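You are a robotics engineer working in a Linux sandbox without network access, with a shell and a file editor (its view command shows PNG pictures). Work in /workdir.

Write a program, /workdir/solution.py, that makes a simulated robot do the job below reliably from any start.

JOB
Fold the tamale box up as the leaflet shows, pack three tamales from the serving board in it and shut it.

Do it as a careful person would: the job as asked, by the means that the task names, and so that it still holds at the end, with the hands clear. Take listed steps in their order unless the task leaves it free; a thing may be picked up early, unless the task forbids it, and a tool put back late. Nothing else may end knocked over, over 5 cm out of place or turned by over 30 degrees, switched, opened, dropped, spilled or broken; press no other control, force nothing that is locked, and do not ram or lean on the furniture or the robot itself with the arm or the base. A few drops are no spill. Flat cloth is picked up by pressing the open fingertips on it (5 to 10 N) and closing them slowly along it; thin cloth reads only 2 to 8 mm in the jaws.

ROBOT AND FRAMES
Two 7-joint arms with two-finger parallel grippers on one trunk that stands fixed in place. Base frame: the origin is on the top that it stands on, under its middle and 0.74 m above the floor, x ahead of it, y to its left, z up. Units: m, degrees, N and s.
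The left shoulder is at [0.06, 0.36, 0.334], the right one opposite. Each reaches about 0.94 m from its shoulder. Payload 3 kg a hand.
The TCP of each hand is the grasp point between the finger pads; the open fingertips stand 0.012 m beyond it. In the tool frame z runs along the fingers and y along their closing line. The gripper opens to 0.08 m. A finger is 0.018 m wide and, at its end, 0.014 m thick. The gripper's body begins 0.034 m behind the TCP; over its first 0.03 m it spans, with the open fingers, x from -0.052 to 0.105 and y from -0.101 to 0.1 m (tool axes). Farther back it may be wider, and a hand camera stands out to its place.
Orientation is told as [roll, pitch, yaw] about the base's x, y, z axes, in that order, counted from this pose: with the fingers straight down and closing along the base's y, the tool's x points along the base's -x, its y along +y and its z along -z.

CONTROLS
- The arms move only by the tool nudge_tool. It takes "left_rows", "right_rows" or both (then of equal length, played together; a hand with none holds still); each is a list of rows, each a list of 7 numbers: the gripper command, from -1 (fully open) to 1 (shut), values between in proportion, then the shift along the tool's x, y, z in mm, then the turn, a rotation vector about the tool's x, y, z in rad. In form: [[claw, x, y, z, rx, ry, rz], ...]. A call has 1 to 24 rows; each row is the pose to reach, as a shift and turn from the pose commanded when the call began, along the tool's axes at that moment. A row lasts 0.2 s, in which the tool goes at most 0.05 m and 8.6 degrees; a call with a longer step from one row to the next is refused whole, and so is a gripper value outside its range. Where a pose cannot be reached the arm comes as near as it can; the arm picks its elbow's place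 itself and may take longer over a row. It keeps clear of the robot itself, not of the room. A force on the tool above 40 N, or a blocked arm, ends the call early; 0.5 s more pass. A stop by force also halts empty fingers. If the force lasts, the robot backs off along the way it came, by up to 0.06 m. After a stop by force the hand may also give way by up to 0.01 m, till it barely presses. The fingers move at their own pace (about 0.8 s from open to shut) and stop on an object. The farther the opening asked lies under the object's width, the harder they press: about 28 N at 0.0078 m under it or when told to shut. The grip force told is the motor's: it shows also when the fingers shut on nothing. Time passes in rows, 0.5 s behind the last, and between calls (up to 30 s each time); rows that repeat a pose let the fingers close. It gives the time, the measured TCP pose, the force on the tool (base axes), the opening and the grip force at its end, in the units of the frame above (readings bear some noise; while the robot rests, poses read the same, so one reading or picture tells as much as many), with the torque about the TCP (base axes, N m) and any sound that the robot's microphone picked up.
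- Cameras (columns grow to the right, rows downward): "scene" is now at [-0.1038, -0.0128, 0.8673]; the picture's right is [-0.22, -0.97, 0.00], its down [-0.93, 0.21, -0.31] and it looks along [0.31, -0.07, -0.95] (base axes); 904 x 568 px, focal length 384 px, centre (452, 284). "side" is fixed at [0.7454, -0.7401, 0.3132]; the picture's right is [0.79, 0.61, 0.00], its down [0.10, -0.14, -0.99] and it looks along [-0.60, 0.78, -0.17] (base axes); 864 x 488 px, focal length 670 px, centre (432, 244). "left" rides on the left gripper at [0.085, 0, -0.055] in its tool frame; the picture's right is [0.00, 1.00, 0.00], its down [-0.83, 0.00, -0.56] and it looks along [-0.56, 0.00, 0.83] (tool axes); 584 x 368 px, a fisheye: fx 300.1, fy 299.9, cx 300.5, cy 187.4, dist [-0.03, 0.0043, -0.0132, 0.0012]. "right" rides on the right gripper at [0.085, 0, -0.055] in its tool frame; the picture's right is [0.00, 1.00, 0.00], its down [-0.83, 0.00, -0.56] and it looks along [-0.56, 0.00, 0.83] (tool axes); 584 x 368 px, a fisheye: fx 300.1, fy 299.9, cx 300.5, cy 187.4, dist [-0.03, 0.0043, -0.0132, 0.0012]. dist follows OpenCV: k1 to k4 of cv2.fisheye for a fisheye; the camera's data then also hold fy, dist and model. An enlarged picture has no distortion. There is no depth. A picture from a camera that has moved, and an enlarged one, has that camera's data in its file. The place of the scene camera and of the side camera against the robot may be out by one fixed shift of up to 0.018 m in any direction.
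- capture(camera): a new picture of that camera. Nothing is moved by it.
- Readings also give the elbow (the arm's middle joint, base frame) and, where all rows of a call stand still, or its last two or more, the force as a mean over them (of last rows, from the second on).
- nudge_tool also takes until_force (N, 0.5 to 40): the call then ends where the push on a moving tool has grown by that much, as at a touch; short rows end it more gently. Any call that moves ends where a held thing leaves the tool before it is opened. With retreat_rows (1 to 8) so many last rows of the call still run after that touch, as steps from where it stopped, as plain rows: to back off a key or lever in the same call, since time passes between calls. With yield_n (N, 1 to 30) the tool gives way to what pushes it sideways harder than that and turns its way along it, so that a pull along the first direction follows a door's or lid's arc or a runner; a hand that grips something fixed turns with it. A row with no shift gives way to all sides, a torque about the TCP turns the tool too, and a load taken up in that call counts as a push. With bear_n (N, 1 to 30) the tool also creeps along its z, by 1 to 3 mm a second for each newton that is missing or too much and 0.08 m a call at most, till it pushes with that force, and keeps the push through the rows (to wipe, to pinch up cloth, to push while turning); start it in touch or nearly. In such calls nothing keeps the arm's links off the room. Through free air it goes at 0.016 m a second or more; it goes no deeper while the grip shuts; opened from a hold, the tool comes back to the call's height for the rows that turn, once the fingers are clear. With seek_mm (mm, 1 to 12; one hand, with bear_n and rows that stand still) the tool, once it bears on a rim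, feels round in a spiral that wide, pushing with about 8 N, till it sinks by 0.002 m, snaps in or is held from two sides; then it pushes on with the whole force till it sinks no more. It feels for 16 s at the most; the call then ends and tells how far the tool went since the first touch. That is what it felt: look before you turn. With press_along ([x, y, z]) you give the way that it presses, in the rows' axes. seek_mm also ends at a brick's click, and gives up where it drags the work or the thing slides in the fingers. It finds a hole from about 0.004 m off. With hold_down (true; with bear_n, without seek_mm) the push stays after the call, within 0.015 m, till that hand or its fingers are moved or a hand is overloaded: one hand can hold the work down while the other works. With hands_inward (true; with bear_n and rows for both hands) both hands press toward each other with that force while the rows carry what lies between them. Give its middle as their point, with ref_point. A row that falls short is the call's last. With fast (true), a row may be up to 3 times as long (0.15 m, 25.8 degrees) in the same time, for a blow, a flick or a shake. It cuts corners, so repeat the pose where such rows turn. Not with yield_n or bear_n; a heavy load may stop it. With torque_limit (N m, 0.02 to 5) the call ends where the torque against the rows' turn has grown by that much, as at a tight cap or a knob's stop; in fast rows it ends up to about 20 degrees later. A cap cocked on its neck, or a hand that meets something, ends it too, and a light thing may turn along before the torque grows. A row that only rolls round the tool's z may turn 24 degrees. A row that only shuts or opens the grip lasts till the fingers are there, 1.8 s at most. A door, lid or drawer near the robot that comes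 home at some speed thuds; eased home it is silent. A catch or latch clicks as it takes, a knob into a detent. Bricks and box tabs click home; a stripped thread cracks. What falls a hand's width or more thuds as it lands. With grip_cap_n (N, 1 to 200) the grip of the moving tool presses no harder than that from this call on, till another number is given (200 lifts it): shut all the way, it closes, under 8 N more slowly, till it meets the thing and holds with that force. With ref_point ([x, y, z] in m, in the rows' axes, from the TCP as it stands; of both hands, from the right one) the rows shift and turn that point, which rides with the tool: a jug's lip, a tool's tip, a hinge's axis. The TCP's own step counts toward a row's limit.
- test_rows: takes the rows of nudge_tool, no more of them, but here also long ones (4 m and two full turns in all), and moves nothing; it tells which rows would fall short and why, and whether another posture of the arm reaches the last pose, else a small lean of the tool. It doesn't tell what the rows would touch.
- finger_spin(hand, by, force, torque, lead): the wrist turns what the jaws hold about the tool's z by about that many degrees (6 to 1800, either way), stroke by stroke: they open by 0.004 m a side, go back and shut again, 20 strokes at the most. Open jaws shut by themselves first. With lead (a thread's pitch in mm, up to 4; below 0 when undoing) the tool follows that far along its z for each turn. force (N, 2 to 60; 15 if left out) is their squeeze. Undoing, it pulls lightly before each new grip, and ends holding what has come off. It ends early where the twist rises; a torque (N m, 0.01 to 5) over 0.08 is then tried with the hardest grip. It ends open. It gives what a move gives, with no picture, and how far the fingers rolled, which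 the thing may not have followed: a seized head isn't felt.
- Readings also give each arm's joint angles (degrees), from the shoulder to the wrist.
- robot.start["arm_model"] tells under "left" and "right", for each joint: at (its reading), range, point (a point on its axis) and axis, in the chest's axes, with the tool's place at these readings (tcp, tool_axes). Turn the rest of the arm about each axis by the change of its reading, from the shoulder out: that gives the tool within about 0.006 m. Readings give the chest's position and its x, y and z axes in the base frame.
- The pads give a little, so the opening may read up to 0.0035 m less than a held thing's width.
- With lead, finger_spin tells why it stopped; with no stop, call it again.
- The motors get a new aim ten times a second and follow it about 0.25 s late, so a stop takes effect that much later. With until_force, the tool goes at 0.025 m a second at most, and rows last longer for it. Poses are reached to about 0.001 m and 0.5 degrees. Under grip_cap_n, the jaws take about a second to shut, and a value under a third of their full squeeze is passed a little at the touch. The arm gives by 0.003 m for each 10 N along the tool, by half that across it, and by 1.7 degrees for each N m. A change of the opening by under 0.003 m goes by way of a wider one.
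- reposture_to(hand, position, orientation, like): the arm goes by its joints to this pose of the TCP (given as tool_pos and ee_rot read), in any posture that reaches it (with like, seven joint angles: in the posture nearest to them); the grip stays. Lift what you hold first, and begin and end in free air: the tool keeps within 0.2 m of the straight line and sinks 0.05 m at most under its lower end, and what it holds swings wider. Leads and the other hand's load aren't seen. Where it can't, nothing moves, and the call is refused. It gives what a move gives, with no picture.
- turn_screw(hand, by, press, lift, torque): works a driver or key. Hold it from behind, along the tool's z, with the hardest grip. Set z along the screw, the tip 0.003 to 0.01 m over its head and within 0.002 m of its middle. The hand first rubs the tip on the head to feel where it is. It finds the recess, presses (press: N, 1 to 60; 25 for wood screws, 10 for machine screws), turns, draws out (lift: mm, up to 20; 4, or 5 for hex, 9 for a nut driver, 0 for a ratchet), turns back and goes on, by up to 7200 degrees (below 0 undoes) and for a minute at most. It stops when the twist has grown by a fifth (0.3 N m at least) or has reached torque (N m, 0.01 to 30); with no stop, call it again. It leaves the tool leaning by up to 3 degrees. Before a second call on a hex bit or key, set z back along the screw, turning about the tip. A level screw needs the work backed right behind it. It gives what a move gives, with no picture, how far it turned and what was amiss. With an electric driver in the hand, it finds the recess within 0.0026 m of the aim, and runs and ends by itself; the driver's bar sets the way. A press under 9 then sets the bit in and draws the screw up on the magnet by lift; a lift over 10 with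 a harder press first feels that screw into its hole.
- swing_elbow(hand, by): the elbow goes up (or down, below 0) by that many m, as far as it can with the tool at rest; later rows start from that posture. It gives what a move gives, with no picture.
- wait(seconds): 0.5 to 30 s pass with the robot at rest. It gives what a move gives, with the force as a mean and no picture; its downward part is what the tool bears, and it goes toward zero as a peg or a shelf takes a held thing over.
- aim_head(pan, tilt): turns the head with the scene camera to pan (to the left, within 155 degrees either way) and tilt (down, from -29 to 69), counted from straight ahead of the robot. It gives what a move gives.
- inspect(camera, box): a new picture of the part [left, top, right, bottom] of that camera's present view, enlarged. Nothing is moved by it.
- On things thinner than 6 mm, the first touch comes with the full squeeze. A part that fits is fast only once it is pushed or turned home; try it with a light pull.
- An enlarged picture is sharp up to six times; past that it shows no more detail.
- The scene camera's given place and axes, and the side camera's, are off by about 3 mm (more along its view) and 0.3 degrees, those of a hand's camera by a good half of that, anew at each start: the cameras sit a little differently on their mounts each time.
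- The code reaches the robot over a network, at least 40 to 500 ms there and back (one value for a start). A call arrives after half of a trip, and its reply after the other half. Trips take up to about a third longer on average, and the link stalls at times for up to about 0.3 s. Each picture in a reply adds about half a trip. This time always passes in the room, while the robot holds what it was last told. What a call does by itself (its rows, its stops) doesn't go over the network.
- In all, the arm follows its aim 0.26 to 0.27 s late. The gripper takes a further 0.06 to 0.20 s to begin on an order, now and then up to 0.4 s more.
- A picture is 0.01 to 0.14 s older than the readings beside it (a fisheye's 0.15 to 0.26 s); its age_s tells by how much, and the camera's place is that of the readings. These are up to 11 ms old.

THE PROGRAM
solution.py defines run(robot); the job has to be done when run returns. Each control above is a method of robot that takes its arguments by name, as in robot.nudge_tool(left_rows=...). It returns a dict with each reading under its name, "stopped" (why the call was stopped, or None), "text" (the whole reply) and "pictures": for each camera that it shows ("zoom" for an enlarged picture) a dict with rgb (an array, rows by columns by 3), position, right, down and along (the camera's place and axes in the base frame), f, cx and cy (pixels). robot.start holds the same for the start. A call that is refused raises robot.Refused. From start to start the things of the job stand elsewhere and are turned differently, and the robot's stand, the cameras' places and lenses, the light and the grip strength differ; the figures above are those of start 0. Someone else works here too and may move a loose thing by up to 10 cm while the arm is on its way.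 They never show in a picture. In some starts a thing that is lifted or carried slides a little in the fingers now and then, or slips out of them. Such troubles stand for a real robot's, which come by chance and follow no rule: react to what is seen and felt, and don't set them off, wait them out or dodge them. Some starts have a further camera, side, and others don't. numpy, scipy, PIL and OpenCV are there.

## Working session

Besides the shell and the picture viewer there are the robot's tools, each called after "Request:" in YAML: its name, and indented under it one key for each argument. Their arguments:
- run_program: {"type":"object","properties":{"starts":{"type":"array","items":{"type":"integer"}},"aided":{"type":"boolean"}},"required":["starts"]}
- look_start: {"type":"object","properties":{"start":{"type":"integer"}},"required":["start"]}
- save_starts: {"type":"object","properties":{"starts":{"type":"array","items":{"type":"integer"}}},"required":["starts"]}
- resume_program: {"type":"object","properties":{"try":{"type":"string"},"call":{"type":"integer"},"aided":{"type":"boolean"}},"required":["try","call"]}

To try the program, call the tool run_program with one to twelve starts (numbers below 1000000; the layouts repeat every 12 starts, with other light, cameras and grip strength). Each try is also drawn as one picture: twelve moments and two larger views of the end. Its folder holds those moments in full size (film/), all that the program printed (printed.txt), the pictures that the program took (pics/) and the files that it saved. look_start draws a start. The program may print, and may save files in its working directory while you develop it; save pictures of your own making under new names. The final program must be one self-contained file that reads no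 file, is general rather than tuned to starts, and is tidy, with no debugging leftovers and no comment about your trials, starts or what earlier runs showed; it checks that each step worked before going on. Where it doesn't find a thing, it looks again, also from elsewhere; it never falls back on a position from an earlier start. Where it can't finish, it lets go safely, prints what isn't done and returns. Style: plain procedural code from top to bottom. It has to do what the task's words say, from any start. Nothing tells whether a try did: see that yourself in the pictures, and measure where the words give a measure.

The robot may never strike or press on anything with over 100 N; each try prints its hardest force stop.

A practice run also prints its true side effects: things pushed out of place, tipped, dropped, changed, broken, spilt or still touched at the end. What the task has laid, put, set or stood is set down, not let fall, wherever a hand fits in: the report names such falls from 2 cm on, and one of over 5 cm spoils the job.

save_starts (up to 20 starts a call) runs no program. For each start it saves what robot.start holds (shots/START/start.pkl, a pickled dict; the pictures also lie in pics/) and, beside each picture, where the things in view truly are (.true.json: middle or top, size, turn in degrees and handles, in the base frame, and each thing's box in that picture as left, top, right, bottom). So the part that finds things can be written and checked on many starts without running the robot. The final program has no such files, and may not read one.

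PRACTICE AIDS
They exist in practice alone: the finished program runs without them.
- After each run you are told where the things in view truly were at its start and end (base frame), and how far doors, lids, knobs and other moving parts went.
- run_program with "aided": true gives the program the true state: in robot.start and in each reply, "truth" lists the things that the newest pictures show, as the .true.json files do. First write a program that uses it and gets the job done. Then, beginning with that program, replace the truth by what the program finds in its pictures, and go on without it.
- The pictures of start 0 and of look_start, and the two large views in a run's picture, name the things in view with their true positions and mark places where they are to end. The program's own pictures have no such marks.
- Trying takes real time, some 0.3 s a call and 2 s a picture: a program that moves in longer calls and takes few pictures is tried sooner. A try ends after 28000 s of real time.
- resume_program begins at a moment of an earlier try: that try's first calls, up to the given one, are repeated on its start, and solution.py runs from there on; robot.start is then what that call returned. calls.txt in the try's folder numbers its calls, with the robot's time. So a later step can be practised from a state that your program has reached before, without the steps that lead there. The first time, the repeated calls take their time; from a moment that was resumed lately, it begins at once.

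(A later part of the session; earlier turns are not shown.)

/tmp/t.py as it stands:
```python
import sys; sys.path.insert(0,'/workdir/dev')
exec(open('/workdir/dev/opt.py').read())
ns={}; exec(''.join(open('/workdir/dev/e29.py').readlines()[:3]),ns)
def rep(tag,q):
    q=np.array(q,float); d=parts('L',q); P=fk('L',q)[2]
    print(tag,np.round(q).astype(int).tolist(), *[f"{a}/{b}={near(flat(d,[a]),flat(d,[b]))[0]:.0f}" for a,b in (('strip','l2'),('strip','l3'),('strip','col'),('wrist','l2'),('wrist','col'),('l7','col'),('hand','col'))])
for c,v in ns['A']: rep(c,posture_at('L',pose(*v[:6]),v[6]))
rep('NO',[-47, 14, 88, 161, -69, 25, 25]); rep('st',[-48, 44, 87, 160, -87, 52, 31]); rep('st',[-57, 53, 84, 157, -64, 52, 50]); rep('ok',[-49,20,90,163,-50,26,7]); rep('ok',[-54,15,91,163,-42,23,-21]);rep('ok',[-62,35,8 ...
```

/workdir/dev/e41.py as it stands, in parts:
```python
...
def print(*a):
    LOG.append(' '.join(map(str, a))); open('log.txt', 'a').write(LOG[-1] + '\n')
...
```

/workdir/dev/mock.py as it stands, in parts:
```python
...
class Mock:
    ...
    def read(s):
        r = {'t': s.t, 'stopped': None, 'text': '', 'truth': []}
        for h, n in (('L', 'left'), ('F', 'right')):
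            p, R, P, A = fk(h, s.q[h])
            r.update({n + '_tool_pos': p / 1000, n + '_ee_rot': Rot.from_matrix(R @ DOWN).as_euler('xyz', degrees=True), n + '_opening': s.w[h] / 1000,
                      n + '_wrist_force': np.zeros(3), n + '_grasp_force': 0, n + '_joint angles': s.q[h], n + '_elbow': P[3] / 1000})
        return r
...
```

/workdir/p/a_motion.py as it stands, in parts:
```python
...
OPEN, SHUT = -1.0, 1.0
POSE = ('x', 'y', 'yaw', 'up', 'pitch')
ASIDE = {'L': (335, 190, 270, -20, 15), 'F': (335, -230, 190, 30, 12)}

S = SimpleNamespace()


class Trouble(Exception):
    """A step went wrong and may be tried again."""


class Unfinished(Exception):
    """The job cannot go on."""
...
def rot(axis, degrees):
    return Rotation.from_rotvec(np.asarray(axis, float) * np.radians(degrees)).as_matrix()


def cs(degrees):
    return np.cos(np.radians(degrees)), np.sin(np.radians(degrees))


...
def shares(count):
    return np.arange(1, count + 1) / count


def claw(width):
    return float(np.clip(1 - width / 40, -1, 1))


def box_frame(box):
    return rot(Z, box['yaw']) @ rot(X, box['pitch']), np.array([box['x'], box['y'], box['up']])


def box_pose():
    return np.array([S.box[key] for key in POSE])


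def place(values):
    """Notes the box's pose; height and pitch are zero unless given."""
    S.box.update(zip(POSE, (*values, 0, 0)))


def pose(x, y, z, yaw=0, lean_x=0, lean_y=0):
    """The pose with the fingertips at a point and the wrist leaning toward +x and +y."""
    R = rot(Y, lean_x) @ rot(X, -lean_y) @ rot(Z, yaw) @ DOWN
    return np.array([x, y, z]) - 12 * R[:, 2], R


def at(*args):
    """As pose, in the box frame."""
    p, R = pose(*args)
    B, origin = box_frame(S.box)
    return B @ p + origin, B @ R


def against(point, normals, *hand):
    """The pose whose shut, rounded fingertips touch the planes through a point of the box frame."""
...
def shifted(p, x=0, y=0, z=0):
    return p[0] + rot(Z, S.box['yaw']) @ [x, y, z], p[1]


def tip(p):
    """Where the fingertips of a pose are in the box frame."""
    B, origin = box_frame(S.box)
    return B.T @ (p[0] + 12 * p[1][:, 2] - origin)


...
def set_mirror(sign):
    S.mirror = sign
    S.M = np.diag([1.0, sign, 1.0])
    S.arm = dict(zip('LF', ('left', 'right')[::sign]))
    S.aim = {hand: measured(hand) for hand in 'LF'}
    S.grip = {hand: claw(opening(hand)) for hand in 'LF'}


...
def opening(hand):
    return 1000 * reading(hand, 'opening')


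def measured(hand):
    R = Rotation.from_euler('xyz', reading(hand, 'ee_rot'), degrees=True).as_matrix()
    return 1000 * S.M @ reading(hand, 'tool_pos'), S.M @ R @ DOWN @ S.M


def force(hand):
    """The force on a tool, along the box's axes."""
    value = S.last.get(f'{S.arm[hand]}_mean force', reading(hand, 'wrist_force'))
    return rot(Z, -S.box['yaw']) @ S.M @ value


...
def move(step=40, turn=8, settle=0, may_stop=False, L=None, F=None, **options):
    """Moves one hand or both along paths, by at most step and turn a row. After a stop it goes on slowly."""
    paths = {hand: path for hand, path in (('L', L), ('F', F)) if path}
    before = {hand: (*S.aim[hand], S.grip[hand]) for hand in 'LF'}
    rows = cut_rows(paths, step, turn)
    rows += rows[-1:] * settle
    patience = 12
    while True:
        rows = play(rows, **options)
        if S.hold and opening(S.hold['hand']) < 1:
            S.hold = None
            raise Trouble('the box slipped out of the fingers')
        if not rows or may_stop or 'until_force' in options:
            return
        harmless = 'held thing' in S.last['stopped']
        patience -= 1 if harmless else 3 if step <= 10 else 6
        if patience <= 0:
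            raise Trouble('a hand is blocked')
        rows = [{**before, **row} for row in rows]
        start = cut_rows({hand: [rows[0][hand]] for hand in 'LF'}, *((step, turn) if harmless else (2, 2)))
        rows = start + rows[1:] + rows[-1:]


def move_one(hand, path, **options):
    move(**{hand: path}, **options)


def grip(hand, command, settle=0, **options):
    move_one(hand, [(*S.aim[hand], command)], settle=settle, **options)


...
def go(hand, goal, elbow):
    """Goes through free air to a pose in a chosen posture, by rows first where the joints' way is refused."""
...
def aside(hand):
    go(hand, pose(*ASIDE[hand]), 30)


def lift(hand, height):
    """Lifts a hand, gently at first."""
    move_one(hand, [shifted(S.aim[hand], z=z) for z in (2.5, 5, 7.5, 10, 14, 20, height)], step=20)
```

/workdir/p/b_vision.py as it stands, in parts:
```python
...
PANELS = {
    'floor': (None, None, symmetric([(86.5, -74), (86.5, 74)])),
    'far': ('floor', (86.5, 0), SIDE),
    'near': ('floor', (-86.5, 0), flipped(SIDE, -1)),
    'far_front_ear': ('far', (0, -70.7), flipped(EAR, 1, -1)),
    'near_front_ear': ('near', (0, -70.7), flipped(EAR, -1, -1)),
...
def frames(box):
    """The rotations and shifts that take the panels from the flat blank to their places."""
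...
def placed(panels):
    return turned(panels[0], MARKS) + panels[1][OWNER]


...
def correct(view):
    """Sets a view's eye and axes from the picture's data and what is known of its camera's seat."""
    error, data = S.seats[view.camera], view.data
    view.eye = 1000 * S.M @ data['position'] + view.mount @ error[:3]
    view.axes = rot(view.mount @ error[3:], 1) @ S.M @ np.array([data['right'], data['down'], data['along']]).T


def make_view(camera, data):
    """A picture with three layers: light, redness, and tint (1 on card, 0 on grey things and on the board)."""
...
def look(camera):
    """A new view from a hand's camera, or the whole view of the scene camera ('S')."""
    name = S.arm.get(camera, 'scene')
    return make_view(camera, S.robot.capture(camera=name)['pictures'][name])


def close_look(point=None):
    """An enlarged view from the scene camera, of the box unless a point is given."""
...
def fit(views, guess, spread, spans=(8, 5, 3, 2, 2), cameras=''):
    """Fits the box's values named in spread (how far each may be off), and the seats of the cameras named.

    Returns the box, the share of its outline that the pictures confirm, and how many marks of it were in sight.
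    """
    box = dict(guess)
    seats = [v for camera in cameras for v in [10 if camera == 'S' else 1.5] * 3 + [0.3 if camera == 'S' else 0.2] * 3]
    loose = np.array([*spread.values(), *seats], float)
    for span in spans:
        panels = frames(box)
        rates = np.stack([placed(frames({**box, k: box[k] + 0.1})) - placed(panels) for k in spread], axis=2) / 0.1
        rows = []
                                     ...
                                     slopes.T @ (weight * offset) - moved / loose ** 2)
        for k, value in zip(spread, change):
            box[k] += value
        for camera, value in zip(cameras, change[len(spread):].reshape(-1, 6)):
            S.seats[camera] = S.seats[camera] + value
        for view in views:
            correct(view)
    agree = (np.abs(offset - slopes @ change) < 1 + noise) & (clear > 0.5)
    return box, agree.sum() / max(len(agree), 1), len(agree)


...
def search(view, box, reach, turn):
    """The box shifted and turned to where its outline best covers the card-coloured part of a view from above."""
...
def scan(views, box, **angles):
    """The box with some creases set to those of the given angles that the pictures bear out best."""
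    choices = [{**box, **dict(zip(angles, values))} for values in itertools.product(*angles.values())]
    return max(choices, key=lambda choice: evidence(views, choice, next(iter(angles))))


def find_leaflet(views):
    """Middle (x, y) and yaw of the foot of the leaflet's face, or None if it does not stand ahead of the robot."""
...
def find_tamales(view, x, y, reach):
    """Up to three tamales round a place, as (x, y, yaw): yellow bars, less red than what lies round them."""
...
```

```bash
cd /workdir; cat > p/c_track.py <<'E'

# ---------------------------------------------------------------- keeping track of the box

def measure(views, guess, creases=(), **spread):
    """The box near a guess with the named creases at the angles seen, and the share of its outline confirmed."""
    def refined(box, *free):
        return fit(views, box, dict(x=5, y=5, yaw=2, **spread, **dict.fromkeys(free, 3)), spans=(3, 2, 2))

    box = fit(views, guess, dict(x=15, y=15, yaw=5, **spread), spans=(14, 9, 5, 3))[0]
    for crease in creases:
        choices = box, scan(views, box, **{crease: np.arange(-20, 131, 3)})
        box = max((refined(choice, crease) for choice in choices), key=lambda result: result[1])[0]
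    return refined(box, *creases)


def find_box(views, creases=(), reach=120, turn=30):
    """As measure, searching round about in the first view if the box is not plainly where it was."""
    found = [measure(views, S.box, creases)]
    if found[0][1] < 0.7:
        found.append(measure(views, search(views[0], S.box, reach, turn), creases))
    return max(found, key=lambda result: result[1])


def follow_slip(*creases):
    """Measures the held box, and how it now lies in the fingers."""
    views = [close_look(), look('L'), look('F')]
    hold = S.hold
    spread = dict(up=10, pitch=8) if S.box['up'] > 20 else {}
    box, share = measure(views, S.box, creases, **spread)
    if share < 0.35:
        raise Trouble('the box does not lie in the fingers as it should')
    S.box.update({crease: box[crease] for crease in creases})
    if spread and (abs(box['pitch'] - S.box['pitch']) > 3.5 or abs(box['up'] - S.box['up']) > 6):
        wanted = box_pose()
        hold['lean_y'] += box['pitch'] - S.box['pitch']
        S.box = box
        _, hold['y'], height = tip(S.aim[hold['hand']])
        hold['r'] = height - 1.5
        carry(wanted)


def locate(*creases):
    """Finds the box and the angles of the creases named. If it is not seen, it looks again from elsewhere."""
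    if S.hold:
        return follow_slip(*creases)
    box, share = find_box([close_look()], creases)
    if share < 0.5:
        clear_hands()
        box, share = find_box([look('S')], creases, 220, 180)
        box, share = measure([close_look(box_frame(box)[1])], box, creases)
    if share < 0.5:
        move(F=[pose(300, -60, 330, 90)], settle=1)
        box, share = find_box([look('F'), look('S')], creases, 220, 180)
        aside('F')
    if share < 0.4:
        raise Unfinished('the box is not to be seen')
    S.box = box


def has_moved(hand):
    """Looks once more from a hand that is about to touch the box, and notes the new place if it has moved."""
    box, share = find_box([close_look(), look(hand)])
    change = [box[key] - S.box[key] for key in POSE]
    if share < 0.5 or np.hypot(*change[:2]) < 4 and abs(change[2]) < 2.5:
        return False
    S.box = box
    return True


def confirm_place(hand):
    if has_moved(hand):
        raise Trouble('the box is no longer where it was')


def is_near(x, y, yaw, distance, angle):
    return np.hypot(S.box['x'] - x, S.box['y'] - y) < distance and abs(S.box['yaw'] - yaw) < angle


def find_blank():
    """Finds the flat blank with the scene camera, and sets the work frame by the way that it lies."""
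    for pan in (None, 30, -30):
        if pan:
            S.last = S.robot.aim_head(pan=pan, tilt=69)
        set_mirror(1)
        S.scene = look('S')
        box = search(S.scene, {**dict.fromkeys((*POSE, *PANELS), 0.0), 'x': 200}, 280, 180)
        if abs(box['yaw']) > 90:
            set_mirror(-1)
            S.scene = make_view('S', S.scene.data)
            box.update(y=-box['y'], yaw=(360 - box['yaw']) % 360 - 180)
        S.box = box
        S.box, share = measure([close_look()], box)
        if share > 0.5:
            return
    raise Unfinished('the blank is not to be seen')


def look_around():
    """Views of the table from the scene camera and from four places of the hands."""
    views = [close_look(), look('L')]
    for goal in (pose(300, -150, 320, 90), pose(330, 20, 320, 170)):
        move(F=[goal], settle=1)
        views.append(look('F'))
    move(F=[pose(330, -260, 300, 30)])
    move(L=[pose(360, 60, 340, -170)], settle=1)
    views.append(look('L'))
    move(L=[pose(470, 380, 340, -60)], settle=1)
    return views


def calibrate(views):
    """Learns from views of the blank how the cameras sit. It tells whether all views agree."""
    seen = find_box(views[:1])[0]
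    box = fit(views[1:], seen, dict(x=30, y=30, yaw=5), spans=(25, 18, 12, 8, 5, 3))[0]
    S.seats['S'][:2] += [box['x'] - seen['x'], box['y'] - seen['y']]
    correct(views[0])
    S.box = fit(views, box, dict(x=20, y=20, yaw=5), spans=(6, 4, 3, 2, 2, 2), cameras='SLF')[0]
    return all(fit([view], S.box, dict(x=0.5), spans=(3,))[1] > 0.5 for view in (views[0], views[3], views[4]))


def push_leaflet(x, y, yaw, distance):
    def finger(ahead, z):
        p, R = pose(ahead, 0, z, 0, -20)
        return rot(Z, yaw) @ p + [x, y, 0], rot(Z, yaw) @ R, OPEN

    move(F=[pose(300, 40, 260, 60), finger(-30, 110), finger(-20, 18)], step=25, settle=1)
    move(F=[finger(distance - 1, 18)], step=4, settle=2)
    move(F=[finger(distance - 25, 22), finger(distance - 40, 110), pose(300, 40, 240, 20)], step=25)
    move(F=[pose(330, -260, 300, 30)])


def survey():
    """Finds the blank, calibrates the cameras on it, and pushes the leaflet back a little if it is in the way."""
    move(**{hand: [(np.r_[S.aim[hand][0][:2], 345], S.aim[hand][1])] for hand in 'LF'})
    move(L=[pose(470, 380, 340, -60)], F=[pose(470, -380, 340, 60)], settle=1)
    find_blank()
    first = None
    for _ in range(5):
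        S.seats = {camera: np.zeros(6) for camera in 'SLF'}
        views = look_around()
        if not calibrate(views):
            continue
        leaflet = find_leaflet(views[:4])
        if not leaflet:
            break
        x, y, yaw = leaflet
        first = first or x
        foot = min(x - (end - y) * np.tan(np.radians(yaw)) for end in (60, 260))
        distance = min(43 - (x - first), 372 - foot)
        if distance < 7:
            break
        push_leaflet(x, y, yaw, distance)
    else:
        raise Unfinished('the views of the table do not agree')
    move(L=[pose(330, 20, 300, -20), pose(280, 0, 130, -20)])
    go('L', pose(280, 20, 130, -20, 10), 25)
    aside('L')
    move(F=[pose(250, -60, 200, 20), pose(170, 70, 100, 20)])
    go('F', pose(170, 70, 100, 20), 20)
    locate()

E
cat > p/d_handle.py <<'E'

# ---------------------------------------------------------------- ways of handling the card

def slide_blank(x, y, yaw):
    """Drags the flat blank to a place under F's open fingertips."""
    for _ in range(7):
        if is_near(x, y, yaw, 9, 11):
            return
        shift = 1.1 * np.array([x - S.box['x'], y - S.box['y'], 0])
        shift *= min(1, 70 / np.linalg.norm(shift))
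        turn = np.clip(2.5 * (yaw - S.box['yaw']), -25, 25)
        B, origin = box_frame(S.box)
        wish = (B.T @ ([170, 80, 0] - shift / 2 - origin))[:2]
        spots = np.clip(wish, [-100, -65], [100, 65]), np.clip(wish, [-50, -125], [50, 200])
        spot = B @ [*min(spots, key=lambda p: np.linalg.norm(p - wish)), 0] + origin

        def hand(t, z):
            return (*pose(*(spot + t * shift + z * Z), 20 + (t - 0.5) * turn), OPEN)

        move(F=[shifted(S.aim['F'], z=5), hand(0, 75)], step=25, settle=1)
        if has_moved('F'):
            continue
        move(F=[hand(0, 13)], step=25, settle=2)
        move(F=[hand(0, 0)], step=2.5, settle=3)
        move(F=[hand(t, 0) for t in shares(4)], step=4.5, turn=3, settle=2)
        place((*(origin + shift / 1.1)[:2], S.box['yaw'] + turn / 4))
        lift('F', 75)
        locate()
    raise Trouble('the blank does not slide to its place')


def rest_on(hand, x, y, *angles):
    """Sets a hand's fingertips on the card, to hold it down."""
    confirm_place(hand)
    move_one(hand, [against([x, y, 12], [Z], *angles)], step=25, settle=2)
    move_one(hand, [against([x, y, 2], [Z], *angles)], step=2.5, settle=1)


def bear(hand, newtons):
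    """Presses down with a hand."""
    for _ in range(3):
        miss = newtons - force(hand)[2]
        if abs(miss) < 3:
            return
        move_one(hand, [shifted(S.aim[hand], z=-np.clip(miss / 3, -3, 7.5))], step=2.5, settle=3)


def skim_table(hand, beside):
    """Feels for the table beside the card. It returns the height at which the fingertips just clear it."""
    move_one(hand, [beside(12)], step=18, settle=1)
    move_one(hand, [beside(3)], step=3, settle=2)
    offset = (tip(measured(hand)) - tip(beside(3)))[2]
    move_one(hand, [beside(-0.6 - offset)], step=0.6, settle=2, may_stop=True)
    return 0.7 - min(offset, 1) / 2


def raise_panel(hand, name, y, width, first, last, push, upright, over=None, slack=0):
    """Raises a side wall or wing while the other hand holds the card down.

    The fingertips push on its edge and lift it by friction, then get under it and push it up to the angle
    upright, and from there down to the angle over. The hand's angles go from first to last on the way.
    """
    hinge = np.array([PANELS[name][1][0], y, 0])
    out = X * np.sign(hinge[0])

    def edge(distance, z):
        angles = first + np.subtract(last, first) * np.clip(1 - distance / (width - 6), 0, 1)
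        return against(hinge + distance * out + z * Z, [out, Z], *angles)

    def on_face(angle, r=width - 15):
        c, n = cs(angle)
        return against(hinge + out * (r * c + 1.5 * n) + Z * (1.5 + r * n - 1.5 * c), [n * out - c * Z], *last)

    low = skim_table(hand, lambda z: edge(width + 5, z))
    bear('F' if hand == 'L' else 'L', 23)
    if S.box[name] < 20:
        aim = width - push / 3
        move_one(hand, [edge(width + 5, low)] * 2 + [edge(aim, low)], step=1, settle=3)
        for _ in range(3):
            miss = push - out @ force(hand)
            if miss < 1.5:
                break
            aim -= min(miss / 2.2, 4)
            move_one(hand, [edge(aim, low)], step=1.2, settle=2)
        slid = np.clip(out @ (tip(measured(hand)) - tip(edge(width, 0))) + 0.5, -7, 7)
        place(box_pose() + [*(rot(Z, S.box['yaw']) @ out * slid)[:2], 0, 0, 0])
        aim -= slid
        move_one(hand, [edge(aim - width * (1 - cs(a)[0]) - a / 18, low + (width - 4) * cs(a)[1])
                        for a in range(3, 58, 3)], settle=1)
        move_one(hand, [edge(0.9 * width, 0.85 * width), edge(width + 3, 0.55 * width)], step=6)
    move_one(hand, [edge(width + 3, 6)], step=6, settle=1)
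    path = [edge(0.88 * width, 7), edge(0.72 * width, 0.385 * width), edge(0.5 * width, 0.52 * width)]
    move_one(hand, path + [edge(0.55 * width / np.tan(np.radians(a)), 0.55 * width) for a in (75, upright)],
             step=4, settle=2)
    if over:
        move_one(hand, [on_face(128 + (over - 128) * t, width - 15 + slack * t) for t in np.linspace(0, 1, 5)],
                 step=2.5, settle=2)
        if slack:
            move_one(hand, [shifted(S.aim[hand], z=-4)], step=1.5, settle=2)
        path = [on_face(a) for a in (140, 120, 100, 80, 65)] + [edge(0.5 * width, width + 25)]
    else:
        path = [edge(0.2 * width, 0.62 * width), edge(0.75 * width, width), edge(0.8 * width, width + 25)]
    move_one(hand, path, step=8, settle=1)


def on_wall(hold, out=0, **changes):
    """The pose of a hold on the far wall: y along it, r up it, and leaning inward with it by lean."""
    h = SimpleNamespace(**{**hold, **changes})
    c, n = cs(h.lean)
    return at(86.5 + out - h.r * n, h.y, 1.5 + h.r * c, -90 if h.hand == 'L' else 90, -h.lean, h.lean_y)


def pinch(hand, y, r, lean, lean_y, elbow, out=0, width=50, enter=None, hover=(0, 0)):
    """Takes the far wall between the fingers, coming down on it at enter and moving along it to y."""
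    hold = dict(hand=hand, thing='box', y=y, r=r, lean=lean, lean_y=lean_y)
    enter = enter or y
    grip(hand, claw(width))
    go(hand, shifted(on_wall(hold, out, y=enter, r=80, lean_y=lean_y - 8), *hover), elbow)
    confirm_place(hand)
    move_one(hand, [on_wall(hold, out, y=enter, r=70, lean_y=lean_y - 4),
                    on_wall(hold, out, y=enter, r=r + 8, lean_y=lean_y - 4), on_wall(hold, out)], step=14, settle=1)
    move_one(hand, [(*on_wall(hold, out * (1 - t)), claw(width * (1 - t))) for t in shares(7)], step=10, settle=4)
    if not 1.2 < opening(hand) < 5:
        raise Trouble('the far wall is not between the fingers')
    S.hold = hold
    S.box['far'] = 90 + lean


def carry(goal, lean=None, partner=None, count=6, **options):
    """Takes the held box to a pose and its far wall to a lean. Partner gives L's pose for each share of the way."""
    hold, start = S.hold, box_pose()
    goal, leans = np.array([*goal, 0, 0][:5]), (hold['lean'], hold['lean'] if lean is None else lean)
    paths = {'L': [], 'F': []}
    for t in shares(count):
        place(start + t * (goal - start))
        hold['lean'] = leans[0] + t * (leans[1] - leans[0])
        paths[hold['hand']].append(on_wall(hold))
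        if partner:
            paths['L'].append(partner(t))
    S.box['far'] = 90 + hold['lean']
    move(**paths, step=10, turn=3 if partner else 4, settle=2, **options)


def set_down(x, y, yaw):
    """Carries the held box level and clear of the board to a place, and lowers it."""
    if S.box['pitch']:
        carry((*box_pose()[:3], 75))
    carry((x, y, yaw, 55))
    carry((x, y, yaw))


def release():
    hold, S.hold = S.hold, None
    move_one(hold['hand'], [(*on_wall(hold, 10 * t), claw(60 * t)) for t in shares(4)], settle=2)
    move_one(hold['hand'], [on_wall(hold, 10, r=85)], step=15)


def bring_tray(x, y, yaw):
    """Takes the tray to a place by its far wall, unless it is there."""
    if is_near(x, y, yaw, 10, 4):
        return
    if S.box['y'] > 30:
        pinch('L', 0, 30, 0, 0, 20)
    else:
        pinch('F', -45, 30, 0, -4, 45)
    carry((*box_pose()[:3], 15))
    carry((x, y, yaw, 15))
    carry((x, y, yaw))
    release()
    clear_hands()
    locate()


def fold_ear(hand, name, start, angles, elbow, final):
    """Sweeps an ear round its crease with the outside of one open finger."""
    side, end = (1 if 'far' in name else -1), (1 if 'back' in name else -1)

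    def post(x, y, z):
        p, R = at(side * x, end * y, z, *angles)
        return p - side * np.sign(R[:, 1] @ box_frame(S.box)[0] @ X) * 27 * R[:, 1], R

    def arc(a):
        radius = min(42, 57 - a / 8)
        return post(86.5 - radius * cs(a)[1], 71 + radius * cs(a)[0], 18 + min(a, 90) / 5)

    grip(hand, claw(40))
    go(hand, post(start, 108, 90), elbow)
    if end > 0:
        follow_slip()
    move_one(hand, [post(start, 108, 90), post(start, 108, 14)], step=15)
    move_one(hand, [arc(a) for a in range(0, 61, 15)], step=6)
    move_one(hand, [arc(a) for a in np.linspace(75, final, 7)], step=7, settle=2)
    back = [arc(a) for a in np.linspace(final, 0.55 * final - 25, 5)[1:]]
    move_one(hand, back + [shifted(arc(0.55 * final - 35), z=65)], step=14)


def withdraw(hand):
    """Opens a hand that is at the work a little, draws it back along its fingers and lifts it."""
    p, R = S.aim[hand] = measured(hand)
    if np.linalg.norm(placed(frames(S.box)) - p, axis=1).min() < 70 or p[2] < 70:
        grip(hand, min(S.grip[hand], claw(opening(hand) + 12)), may_stop=True)
        move_one(hand, [(p - 60 * R[:, 2], R)], step=8, may_stop=True)
    p, R = S.aim[hand]
    if p[2] < 130:
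        move_one(hand, [(np.r_[p[:2], 130], R)], step=15, may_stop=True)


def clear_hands():
    """Takes both hands from the work to their places aside."""
    away = [hand for hand in 'LF' if np.linalg.norm(S.aim[hand][0] - pose(*ASIDE[hand])[0]) > 5]
    for hand in away:
        withdraw(hand)
    for hand in away:
        if hand == 'F' and S.aim[hand][0][1] > 40:
            go('F', pose(220, 10, 130, 50, 5), 35)
        aside(hand)


def lay_tamale(height):
    """Lowers the held tamale till it rests on something, and lets it go."""
    p, R = S.aim['L']
    for _ in range(3):
        move(L=[(np.r_[p[:2], height + 12], R)], step=5, settle=2, until_force=8)
        if not S.last['stopped'] or force('L')[2] > 2:
            break
    S.hold = None
    grip('L', claw(41), 3)


def let_go():
    """Sets down what is held and takes the hands away, as far as that can be done."""
    for _ in range(3):
        try:
            if S.hold and S.hold['thing'] == 'tamale':
                lay_tamale(8)
            if S.hold:
                other = 'F' if S.hold['hand'] == 'L' else 'L'
                withdraw(other)
                aside(other)
                if S.box['up']:
                    set_down(*WINGS_PLACE)
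                release()
            return clear_hands()
        except Trouble as trouble:
            print(f'While letting go: {trouble}.')
        finally:
            if not S.hold:
                place(box_pose()[:3])

E
cat > p/e_steps.py <<'E'

# ---------------------------------------------------------------- the steps of the job

def raise_far_wall():
    slide_blank(165, 115, 7)
    grip('F', OPEN)
    go('F', at(-55, -5, 60, 15), 25)
    rest_on('F', -55, -5, 15)
    grip('L', SHUT)
    go('L', at(165, 5, 100, 0, 15), 37)
    raise_panel('L', 'far', 5, 52, (0, 0, 0), (0, 28, 0), 14, 85)
    aside('L')
    lift('F', 90)
    aside('F')


def crease_far_wall():
    """Bends the far wall past upright, and draws the blank out so that there is room at its near wall."""
    pinch('L', -45, 24, -17, 0, 20, out=11, width=56)
    carry(box_pose(), 26, count=7)
    carry((227, 135, 11))
    release()
    place((213, 134, 10))
    aside('L')


def raise_near_wall():
    if not is_near(213, 134, 10, 14, 7):
        crease_far_wall()
        S.box['far'] = 64
        locate('far')
    grip('F', SHUT)
    go('F', at(-143, -15, 80, 0, 15), 30)
    move(F=[at(-153, -15, 30, 0, 15)])
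    grip('L', claw(36))
    go('L', at(70, -10, 90, -30, 10), 35)
    rest_on('L', 58, -10, -30)
    raise_panel('F', 'near', -15, 52, (0, 15, 0), (0, -4, 0), 14, 118, 155)
    go('F', pose(130, 0, 110, 30, 15), 20)
    aside('F')
    lift('L', 25)
    move(L=[at(65, -35, 95, -45, 12)])
    aside('L')


def outer_finger(x, y, z, width=0, lean_x=0, lean_y=0):
    """F's pose with the outside corner of its finger on the box's side at a point."""
    p, R = at(x, y, z, 0, lean_x, lean_y)
    return p - (width / 2 + 14) * R[:, 1], R, claw(width)


def inner_finger(y, z, width):
    """F's pose with the pad of its finger on the side away from the box at a point."""
    p, R = at(-15, y, z)
    return p + width / 2 * R[:, 1], R, claw(width)


def hold_for_front():
    """L holds the blank down by the far wall, with F ready ahead of the front wall."""
    if not S.hold:
        pinch('L', 48, 22, 10, 0, 4, out=6, width=72, enter=-40)
    if not is_near(*FRONT_PLACE, 1, 1):
        carry(FRONT_PLACE, 0)
        bear('L', 15)
        S.hold['r'] = tip(S.aim['L'])[2] - 1.5
        grip('F', SHUT)
        go('F', outer_finger(-15, -196, 60), 10)


def fold_front_ears():
    pinch('L', 48, 22, 10, 0, 4, out=6, width=72, enter=-40)
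    if S.box['far_front_ear'] < 50:
        carry((200, 88, -3), 0)
        fold_ear('F', 'far_front_ear', 114, (93, -13, -12), 20, 112)
    if S.box['near_front_ear'] < 50:
        carry((228, 150, 16), 8)
        fold_ear('F', 'near_front_ear', 132, (93, -8, -12), 8, 112)
        go('F', at(-20, -150, 100, 45, -5, -5), 10)
    hold_for_front()


def crease_front():
    """Pushes on the front's free edge till it curls up, then pushes its outer half upright."""
    hold_for_front()
    low = skim_table('F', lambda z: outer_finger(-15, -196, z))
    y = -181.3
    move(F=[outer_finger(-15, -196, low)] * 2 + [outer_finger(-15, y, low)], step=1, settle=3)
    for _ in range(3):
        miss = 5 + force('F')[1]
        if miss < 1:
            break
        y += min(miss / 2, 3)
        move(F=[outer_finger(-15, y, low)], step=1, settle=2)
    path = []
    for a in range(1, 15):
        c, n = cs(a * np.array([1, 1.85, 2.6]))
        path.append(outer_finger(-15, y + 109 - c @ [51.5, 7, 50.5] + a / 8, low + n @ [51.5, 7, 49]))
    move(F=path, settle=1)
    move(F=[outer_finger(-15, -150, 52), outer_finger(-15, -130, 55)], step=4, settle=1)
    move(F=[outer_finger(-15, -160, 56), outer_finger(-15, -196, 60)], step=10, settle=1)


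def raise_front():
    """Pinches the front's raised half and swings the whole front up with it."""
    hold_for_front()
    move(F=[inner_finger(-190, 55, 72), inner_finger(-184, 14, 66)], step=10, settle=1)
    move(F=[inner_finger(-127 - 57 * c, 57 * n - 18, 68.4 * c) for c, n in map(cs, range(35, 91, 5))], step=6, settle=4)
    if not 1.2 < opening('F') < 5:
        raise Trouble('the front is not between the fingers')
    move(F=[(*at(-15, -75.5 - 51.5 * c, 39 + 51.5 * n), SHUT) for c, n in map(cs, range(5, 91, 5))], step=6, settle=2)
    move(F=[inner_finger(-85, 90, 25), inner_finger(-105, 90, 45), inner_finger(-130, 95, 70),
            inner_finger(-150, 120, 70), outer_finger(-15, -160, 115), outer_finger(-15, -160, 50)], step=12, settle=1)


def roll_front():
    """Rolls the front over the ears, squeezes the double wall flat and presses its tabs into their slots."""
    hold_for_front()
    if S.box['front'] < 80:
        lead_in = [(-15, -100, 52, 0, 0, -6), (-30, -74, 62, 12, -3, -12), (-45, -54, 68, 28, -7, -15)]
    else:
        lead_in = [(-30, -100, 85, 28, -7, -15), (-45, -40, 85, 32, -7, -15)]
    for point in lead_in + [(-45, -36, 66, 32, -7, -15), (-45, -24, 58, 42, -7, -15), (-45, -22, 44, 43, -7, -12),
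                            (-45, -26, 32, 38, -7, -8), (-45, -32, 22, 31, -7, -4), (-45, -42, 21.5, 21, -7, 0)]:
        move(F=[outer_finger(*point)], step=4, settle=2)

    def inside(y, z, width, closing=None):
        return (*outer_finger(-45, y, z, width, -7)[:2], claw(closing or width))

    for rise in (0, 1, 2, 3, 3, 4, 4, 4):
        move(F=[inside(-42, 22, 21), inside(-48, 24 + rise, 15), inside(-53, 24.5 + rise, 9)],
             step=2, settle=1, may_stop=True)
        grip('F', SHUT, 3, may_stop=True)
        flat = opening('F') < 11.5
        if flat:
            grip('F', claw(6), 3, may_stop=True)
            for _ in range(3):
                if tip(measured('F'))[2] > 14:
                    move(F=[inside(-53, 3, 9, 6)], step=1.5, settle=2, until_force=30)
        move(F=[inside(-53, 20, 9, 20), inside(-38, 22, 28)], step=4, may_stop=True)
        if flat and S.clicks >= 2:
            break
    else:
        raise Trouble('the tabs do not click home')
    S.box.update(near=90, far_front_ear=90, near_front_ear=90, front=90, rim=86, inner=94)
    lift('F', 70)
    aside('F')
    carry((190, -20, 5))
    release()
    aside('L')


def fold_back_ears():
    """F holds the tray up, so that L has room to fold the back ears in."""
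    bring_tray(190, -20, 5)
    pinch('F', -45, 24, 0, -4, 45)
    carry((*box_pose()[:3], 45))
    if S.box['far_back_ear'] < 81:
        carry((283, -145, 33, 45))
        fold_ear('L', 'far_back_ear', 114, (-90, -12, 12), 30, 160)
        S.box['far_back_ear'] = 90
    if S.box['near_back_ear'] < 81:
        carry((295, -118, 28, 45))
        fold_ear('L', 'near_back_ear', 132, (-90, -12, 12), 31, 160)
    aside('L')
    set_down(*WINGS_PLACE)
    release()
    aside('F')


def ready_for_wing():
    bring_tray(*WINGS_PLACE)
    move(L=[(*S.aim['L'], SHUT)], F=[(*S.aim['F'], SHUT)])
    go('F', at(0, 40, 130, 80, 5, -5), 35)


def fold_near_wing():
    ready_for_wing()
    go('L', at(60, 208, 80, -50, 16, -15), 29)
    rest_on('L', 60, 208, -50, 16, -15)
    go('F', against([-131, 206, 80], [-X, Z], 90, 0, 2), 38)
    raise_panel('F', 'near_wing', 206, 44, (90, 0, 2), (90, -28, 4), 7, 118, 172, 12)
    lift('L', 70)
    aside('L')
    go('F', at(0, 40, 130, 80, 5, -5), 35)
    aside('F')


def fold_far_wing():
    ready_for_wing()
    go('F', at(-50, 200, 80, 52, -2, -16), 39)
    rest_on('F', -50, 200, 52, -2, -16)
    go('L', against([131, 202, 80], [X, Z], 0, 3, -5), 14)
    raise_panel('L', 'far_wing', 202, 44, (0, 3, -5), (0, 28, -5), 14, 118, 172, 4)
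    lift('F', 70)
    aside('L')
    go('F', at(60, 0, 130, 80, 5, 5), 40)
    aside('F')


def lid_point(back, lid, s):
    """(y, z) of the point s along the lid from its hinge, at these angles of the back wall and the lid."""
    return np.array([74, 1.5]) + 54 * np.array(cs(back)) + s * np.array(cs(back + lid))


def on_flap(back, flap, r, width):
    """L's pose round the flap, with the fingertips r from its crease."""
    y, z = lid_point(back, 0, 137) + r * np.array(cs(back + flap))
    return (*at(-45, y, z, -180, 0, 90 - back - flap), claw(width))


def hook(back, lean, s, gap=0):
    """L's pose with one of its open fingers behind the lid, s from its hinge."""
    c, n = cs(back)
    p, R = at(-55, *(lid_point(back, 0, s) + (1.5 + gap) * np.array([n, -c])), -180, -12 * n, lean)
    return p + 38 * R[:, 1], R, claw(76)


def present_lid(waiting):
    """F holds the tray up with the lid's end toward L, which comes to the pose that waiting gives."""
    bring_tray(*WINGS_PLACE)
    pinch('F', -45, 24, 0, -9, 45, hover=(25, 25))
    for goal in ((*box_pose()[:3], 45), (290, -140, 20, 50), (340, -300, 20, 75), LID_PRESENTED):
        carry(goal)
    grip('L', waiting()[2])
    go('L', waiting(), 53)
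    follow_slip()


def fold_flap():
    start = max(S.box['flap'], 0)
    present_lid(lambda: on_flap(-2, start, 80, 60))
    move(L=[on_flap(-2, start, 20, 60)], step=10, settle=1)
    move(L=[on_flap(-2, start, 20, width) for width in (45, 30, 15, 5)], settle=3)
    carry((340, -295, 20, 100, 20), partner=lambda t: on_flap(0, start + (60 - start) * t, 20, 5), count=8)
    carry((340, -285, 20, 85, -5), partner=lambda t: on_flap(0, 60 + 60 * t, 20, 5), count=8)
    move(L=[on_flap(0, 120 - 60 * t, 20, 5) for t in shares(6)], step=10, turn=4)
    move(L=[on_flap(0, 60, 20, 40), on_flap(0, 60, 65, 60)], step=15)
    carry(LID_PRESENTED, partner=lambda t: hook(0, 30 + 55 * t, 175, 83 * t - 55), count=8)


def raise_back():
    start = max(S.box['back'], 0)
    if not S.hold:
        present_lid(lambda: hook(start, 85, 175, 28))
    move(L=[hook(start, 85, 121, 26)], step=12, settle=1)
    carry((350, -270, 20, 70), partner=lambda t: hook(start - 4 + (97 - start) * t, 85 - 48 * t, 120 - 4 * t), count=14)
    S.box['back'] = 33
    move(L=[hook(93 - 58 * t, 37 + 11 * t, 116 + 4 * t) for t in shares(7)], step=14, turn=4)
    move(L=[hook(35, 48, 170, 10), pose(310, 40, 260, -150, 5, 10)], step=20)
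    aside('L')
    set_down(*PACKING_PLACE)
    release()
    aside('F')


def sort_tamales():
    """The places (-1, 0, 1 across the box) in which tamales lie well, and the other tamales as (x, y, yaw)."""
    filled, loose = set(), []
    B, origin = box_frame(S.box)
    for x, y, yaw in find_tamales(close_look((200, -130, 0)), 200, -130, 190):
        across, along, _ = B.T @ ([x, y, 0] - origin)
        slot = int(np.sign(across)) if abs(across) > 22 else 0
        if abs(across) < 72 and abs(along) < 22 and abs(yaw - S.box['yaw']) < 14:
            filled.add(slot)
        else:
            loose.append((x, y, yaw))
    return filled, sorted(loose, key=lambda t: -t[0] - 3 * t[1] * (t[1] > -130))


def spread_tamales():
    """Pushes the two outer tamales apart with the fingers, to make room between them."""
    move(L=[(*at(0, 3, 130, -90), SHUT)], step=25, settle=1)
    confirm_place('L')
    move(L=[at(0, 3, 40, -90)], step=25)
    move(L=[at(0, 3, 9, -90)], step=6, settle=1)
    move(L=[(*at(0, 3, 9, -90), claw(width)) for width in (8, 16, 24, 32, 37, 41)], settle=3)
    move(L=[(*at(0, 3, 9, -90), claw(36)), at(0, 3, 130, -90)], step=25)


def move_tamale(x, y, yaw, slot):
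    """Takes a tamale into the box. It gives up where the tamale is not there or slips out."""
    grip('L', claw(58))
    go('L', pose(x, y, 130, yaw - 90, 0, 7), 10)
    seen = [t for t in find_tamales(look('L'), x, y, 30) if np.hypot(t[0] - x, t[1] - y) < 15]
    if not seen:
        raise Trouble('a tamale is no longer where it was')
    x, y, yaw = np.mean([seen[0], (x, y, yaw)], axis=0)
    move(L=[pose(x, y, 45, yaw - 90, 0, 7)], step=25)
    move(L=[pose(x, y, 18, yaw - 90, 0, 7)], step=8, settle=1)
    grip('L', claw(24), 4)
    if not 28 < opening('L') < 42:
        raise Trouble('the tamale is not between the fingers')
    S.hold = dict(hand='L', thing='tamale')
    move(L=[pose(x, y, 82, yaw - 90, 0, 7)], step=15)
    for _ in range(3):
        move(L=[at(37 * slot, 3, 82, -90, 0, 7)], step=20, settle=1)
        if not has_moved('L'):
            break
    move(L=[at(37 * slot, 3, 34, -90, 0, 7)], step=12, settle=1)
    lay_tamale(9)
    move(L=[at(37 * slot, 3, 130, -90, 0, 7)], step=20)


def pack():
    bring_tray(*PACKING_PLACE)
    for _ in range(5):
        filled, loose = sort_tamales()
        if len(filled) == 3:
            return
        if not loose:
            raise Trouble('no further tamale is to be seen')
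        slot = next(slot for slot in (1, -1, 0) if slot not in filled)
        if slot == 0:
            spread_tamales()
        move_tamale(*loose[0], slot)
        aside('L')
        locate()
    raise Trouble('the tamales do not lie side by side in the box')


def behind_lid(back, lid, s, yaw, lean_x, lean_y):
    """L's pose with its shut fingers against the lid from behind, their ends s from its hinge."""
    slope = max(back + lid, 90 - lean_y)
    c, n = cs(slope)
    normal = np.array([0, n, -c])
    point = np.array([15, *lid_point(back, lid, 137)]) - (137 - s) * np.array([0, c, n])
    return against(point + 1.5 * normal, [normal], yaw, lean_x, lean_y)


def astride(lid, s, width=None, lean=None):
    """L's pose over the lid's hinge: one fingertip on the lid, s from it, the other behind the back wall."""
    c, n = cs(91 + lid)
    clearance = 2.5 if lean is None else 2.5 + 14 * max(0, cs(89 - lid - lean)[1])
    touch = lid_point(91, lid, s) + clearance * np.array([n, -c])
    if lean is None:
        gap = np.array([74.8, 45]) - touch
        width, lean = np.hypot(*gap), np.degrees(np.arctan2(-gap[1], gap[0]))
    c, n = cs(lean)
    return (*at(15, *(touch + width / 2 * np.array([c, -n])), 0, 8, lean), claw(width))


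def ahead(y, z, lean):
    """F's pose with the side of one open finger at a point ahead of the box."""
    p, R = against([45, y, z], [-Y], 92, 10, lean)
    return p - 46 * R[:, 1], R, claw(78)


def tucking(lid, flap, r):
    c, n = cs(91 + lid + flap)
    y, z = lid_point(91, lid, 137) + r * np.array([c, n]) + 1.5 * np.array([n, -c])
    return ahead(y, z - 2.5, -16)


def shut():
    """L lowers the lid and holds the box from behind, while F bends the flap in behind the front wall."""
    bring_tray(*PACKING_PLACE)
    move(L=[(*S.aim['L'], SHUT)], F=[(*S.aim['F'], claw(78))])
    go('F', ahead(-86, 90, -8), 30)
    confirm_place('F')
    move(F=[ahead(-84, 20, -8), ahead(-76.5, 20, -8)], step=10, settle=1)
    back, lid = S.box['back'] - 4, S.box['lid']
    if lid < 20:
        go('L', shifted(behind_lid(back, 0, 136, -95, 22, 12), y=10, z=60), 35)
        move(L=[behind_lid(back, 0, 136, -95, 22, 12)], step=12)
        move(L=[behind_lid(back + (91 - back) * t, 8 * t, 136 - 16 * min(1, 1.5 * t), -95, 22 - 8 * t,
                           12 + 12 * min(1, 2 * t)) for t in shares(8)], step=10, settle=1)
        move(L=[behind_lid(91, 8 + 40 * t, 120 - 28 * t, -95 + 95 * max(0, 1.5 * t - 0.5), 14 - 6 * t, 24)
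                for t in shares(12)], step=8, settle=1)
    else:
        go('L', shifted(behind_lid(back, lid, 92, 0, 8, 24), y=25, z=25), 35)
        move(L=[behind_lid(back + (91 - back) * t, lid + (48 - lid) * t, 92, 0, 8, 24) for t in np.linspace(0, 1, 6)],
             step=6, settle=1)
    move(L=[astride(48, 90, width, 24) for width in range(6, 79, 6)], step=6, settle=2)
    move(F=[ahead(-104, 24, -10), ahead(-120, 60, -12), ahead(-118, 95, -16)], step=10)
    move(L=[astride(53, 82, 78, 26), astride(58, 72, 78, 29), astride(62, 63, 78, 33), astride(62, 62)],
         step=4, turn=2, settle=2)
    S.box.update(back=90, lid=62)
    if has_moved('F'):
        move(L=[astride(62, 62)], step=2, settle=1)
    move(F=[tucking(62, 45, 36)], step=10)
    for flap, r in ((75, 31), (90, 28), (106, 26)):
        move(F=[tucking(62, flap, r)], step=4, settle=2)
    for lid in (67, 72, 76):
        move(F=[tucking(lid, 106 - 0.3 * (lid - 62), 25)], L=[astride(lid, 62)], step=3, settle=2)
    move(F=[ahead(-100, 68, -16), ahead(-105, 120, -12)], step=10)
    move(L=[astride(lid, 62) for lid in (80, 84, 88, 91)], step=3, settle=3)
    move(L=[astride(88, 62, 76, 8)], step=3)
    lift('L', 70)
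    aside('L')
    aside('F')


# what is to be done, the step that does it, and the angles that the creases must then have at least
STEPS = [
    ('raise the far wall', raise_far_wall, dict(far=33)),
    ('crease the far wall', crease_far_wall, dict(far=54)),
    ('raise the near wall', raise_near_wall, dict(near=68, near_front_ear=-25, near_back_ear=-25)),
    ('fold the front ears in', fold_front_ears, dict(far_front_ear=50, near_front_ear=50)),
    ('crease the front', crease_front, dict(rim=24)),
    ('raise the front', raise_front, dict(front=25)),
    ('roll the front over', roll_front, dict(front=80)),
    ('fold the back ears in', fold_back_ears, dict(far_back_ear=81, near_back_ear=81)),
    ('fold the near wing', fold_near_wing, dict(near_wing=85)),
    ('fold the far wing', fold_far_wing, dict(far_wing=85)),
    ('fold the flap', fold_flap, dict(flap=48)),
    ('raise the back wall', raise_back, dict(back=22)),
    ('pack three tamales', pack, {}),
    ('shut the box', shut, dict(back=78, lid=82)),
]


def achieve(what, step, least):
    """Does a step, and again if need be, till the pictures show that it has worked."""
    for _ in range(4):
        try:
            step()
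            S.box.update({crease: angle + 10 for crease, angle in least.items()})
            locate(*least)
            if all(S.box[crease] >= angle for crease, angle in least.items()):
                return
            print(f'Trying to {what}: the card is not bent far enough.')
        except Trouble as trouble:
            print(f'Trying to {what}: {trouble}.')
        let_go()
        locate(*{'far': 0, **least})
    raise Unfinished('four attempts failed')


def run(robot):
    S.robot, S.last, S.hold, S.clicks = robot, robot.start, None, 0
    S.seats = {camera: np.zeros(6) for camera in 'SLF'}
    S.box = dict.fromkeys((*POSE, *PANELS), 0.0)
    set_mirror(1)
    to_do = list(STEPS)
    try:
        survey()
        while to_do:
            achieve(*to_do[0])
            del to_do[0]
        print('The box is folded, packed with three tamales and shut.')
    except (Trouble, Unfinished, robot.Refused) as reason:
        let_go()
        print(f'Stopped: {reason}. Not done:', ', '.join(what for what, _, _ in to_do) + '.')
E
python3 - <<'E'
import re
p='/workdir/p/a_motion.py'; s=open(p).read()
s=s.replace("""ASIDE = {'L': (335, 190, 270, -20, 15), 'F': (335, -230, 190, 30, 12)}
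""","""ASIDE = {'L': (335, 190, 270, -20, 15), 'F': (335, -230, 190, 30, 12)}

# poses of the box at which both arms can reach the work
FRONT_PLACE = 227, 132, 16
WINGS_PLACE = 176, -22, -3
LID_PRESENTED = 340, -310, 20, 110, 42
PACKING_PLACE = 245, -42, -2
""")
s=s.replace("""        if S.hold and opening(S.hold['hand']) < 1:
            S.hold = None
            raise Trouble('the box slipped out of the fingers')
""","""        if S.hold and opening(S.hold['hand']) < (1 if S.hold['thing'] == 'box' else 28):
            thing, S.hold = S.hold['thing'], None
            raise Trouble(f'the {thing} slipped out of the fingers')
""")
open(p,'w').write(s)
p='/workdir/p/b_vision.py'; s=open(p).read()
s=s.replace("Returns the box, the share of its outline that the pictures confirm, and how many marks of it were in sight.","Returns the box, and the share of its outline in sight that the pictures confirm.")
s=s.replace("return box, agree.sum() / max(len(agree), 1), len(agree)","return box, agree.sum() / max(len(agree), 50)")
open(p,'w').write(s)
E
cat v/t5.py
```

```text
exec(open('/workdir/v/t.py').read())
E=collections.defaultdict(list)
for run in sorted(glob.glob('/workdir/runs/082*')):
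    L=loadrun(run.split('/')[-1])
    if len(L)<14: continue
    vs,b,T=calib(L); Ts=[T]*4
    for l in L[4:]: Ts.append(truth_of(l['truth'],l['m'],Ts[-1]))
    for i,l in enumerate(L[4:],4):
        T=Ts[i]
        if l['tag'] in('board','tamale') or l['tag']=='locate' and T['back']>20 and T['lid']<20:
            v=views_of(l,'L' if l['tag']=='tamale' else 'S')[0]; tt=[(1000*t['centre'][0],1000*l['m']*t['centre'][1],(l['m']*t['yaw']+90)%180-90) for t in l['truth'] if t['name']=='tamale']
            f=find_tamales(v,*((*l['tool']['L'][0][:2]-[0,2],40) if l['tag']=='tamale' else (170,-120,240)))
            E['tam',l['tag']].append(f"{len(f)}/{len(tt)}"+''.join(str(min((np.subtract(p,t) for t in tt),key=lambda d:np.hypot(*d[:2])).round().astype(int)) for p in f[:1 if l['tag']!='locate' else 3]))
        if l['tag'] not in('locate','front'): continue
        key=sum(int(T[k]>v) for k,v in (('far',20),('far',55),('near',20),('front',45),('far_back_ear',45),('near_wing',45),('far_wing',45),('back',20),('back',60)))
        if key==0 and i>4: continue
        vs=views_of(l,'S'); b,q,n=fit(vs,T,dict(x=10,y=10,yaw=5),spans=(3,2))
        todo={0:['far'],1:['far'],2:['far','near'],3:['near','far_front_ear','near_front_ear'],4:['front','far_back_ear','near_back_ear'],5:['far_back_ear','near_back_ear','near_wing','far_wing'],7:['near_wing','far_wing','flap','back'],8:['back','flap','near_wing','far_wing']}.get(key,[])
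        for k in todo: E[l['tag'],key,k].append(f"{T[k]:.0f}:{scan(vs,b,**{k:range(-20,131,3)})[k]-T[k]:+.0f}")
        if key==9:
            t0=time.time(); c=scan(vs,b,back=range(28,93,4),lid=range(0,93,4)); E['shut',].append(f"{T['lid']:.0f}: {c['back']},{c['lid']} {time.time()-t0:.0f}s")
for k,v in E.items(): print(*k,' '.join(v))
```

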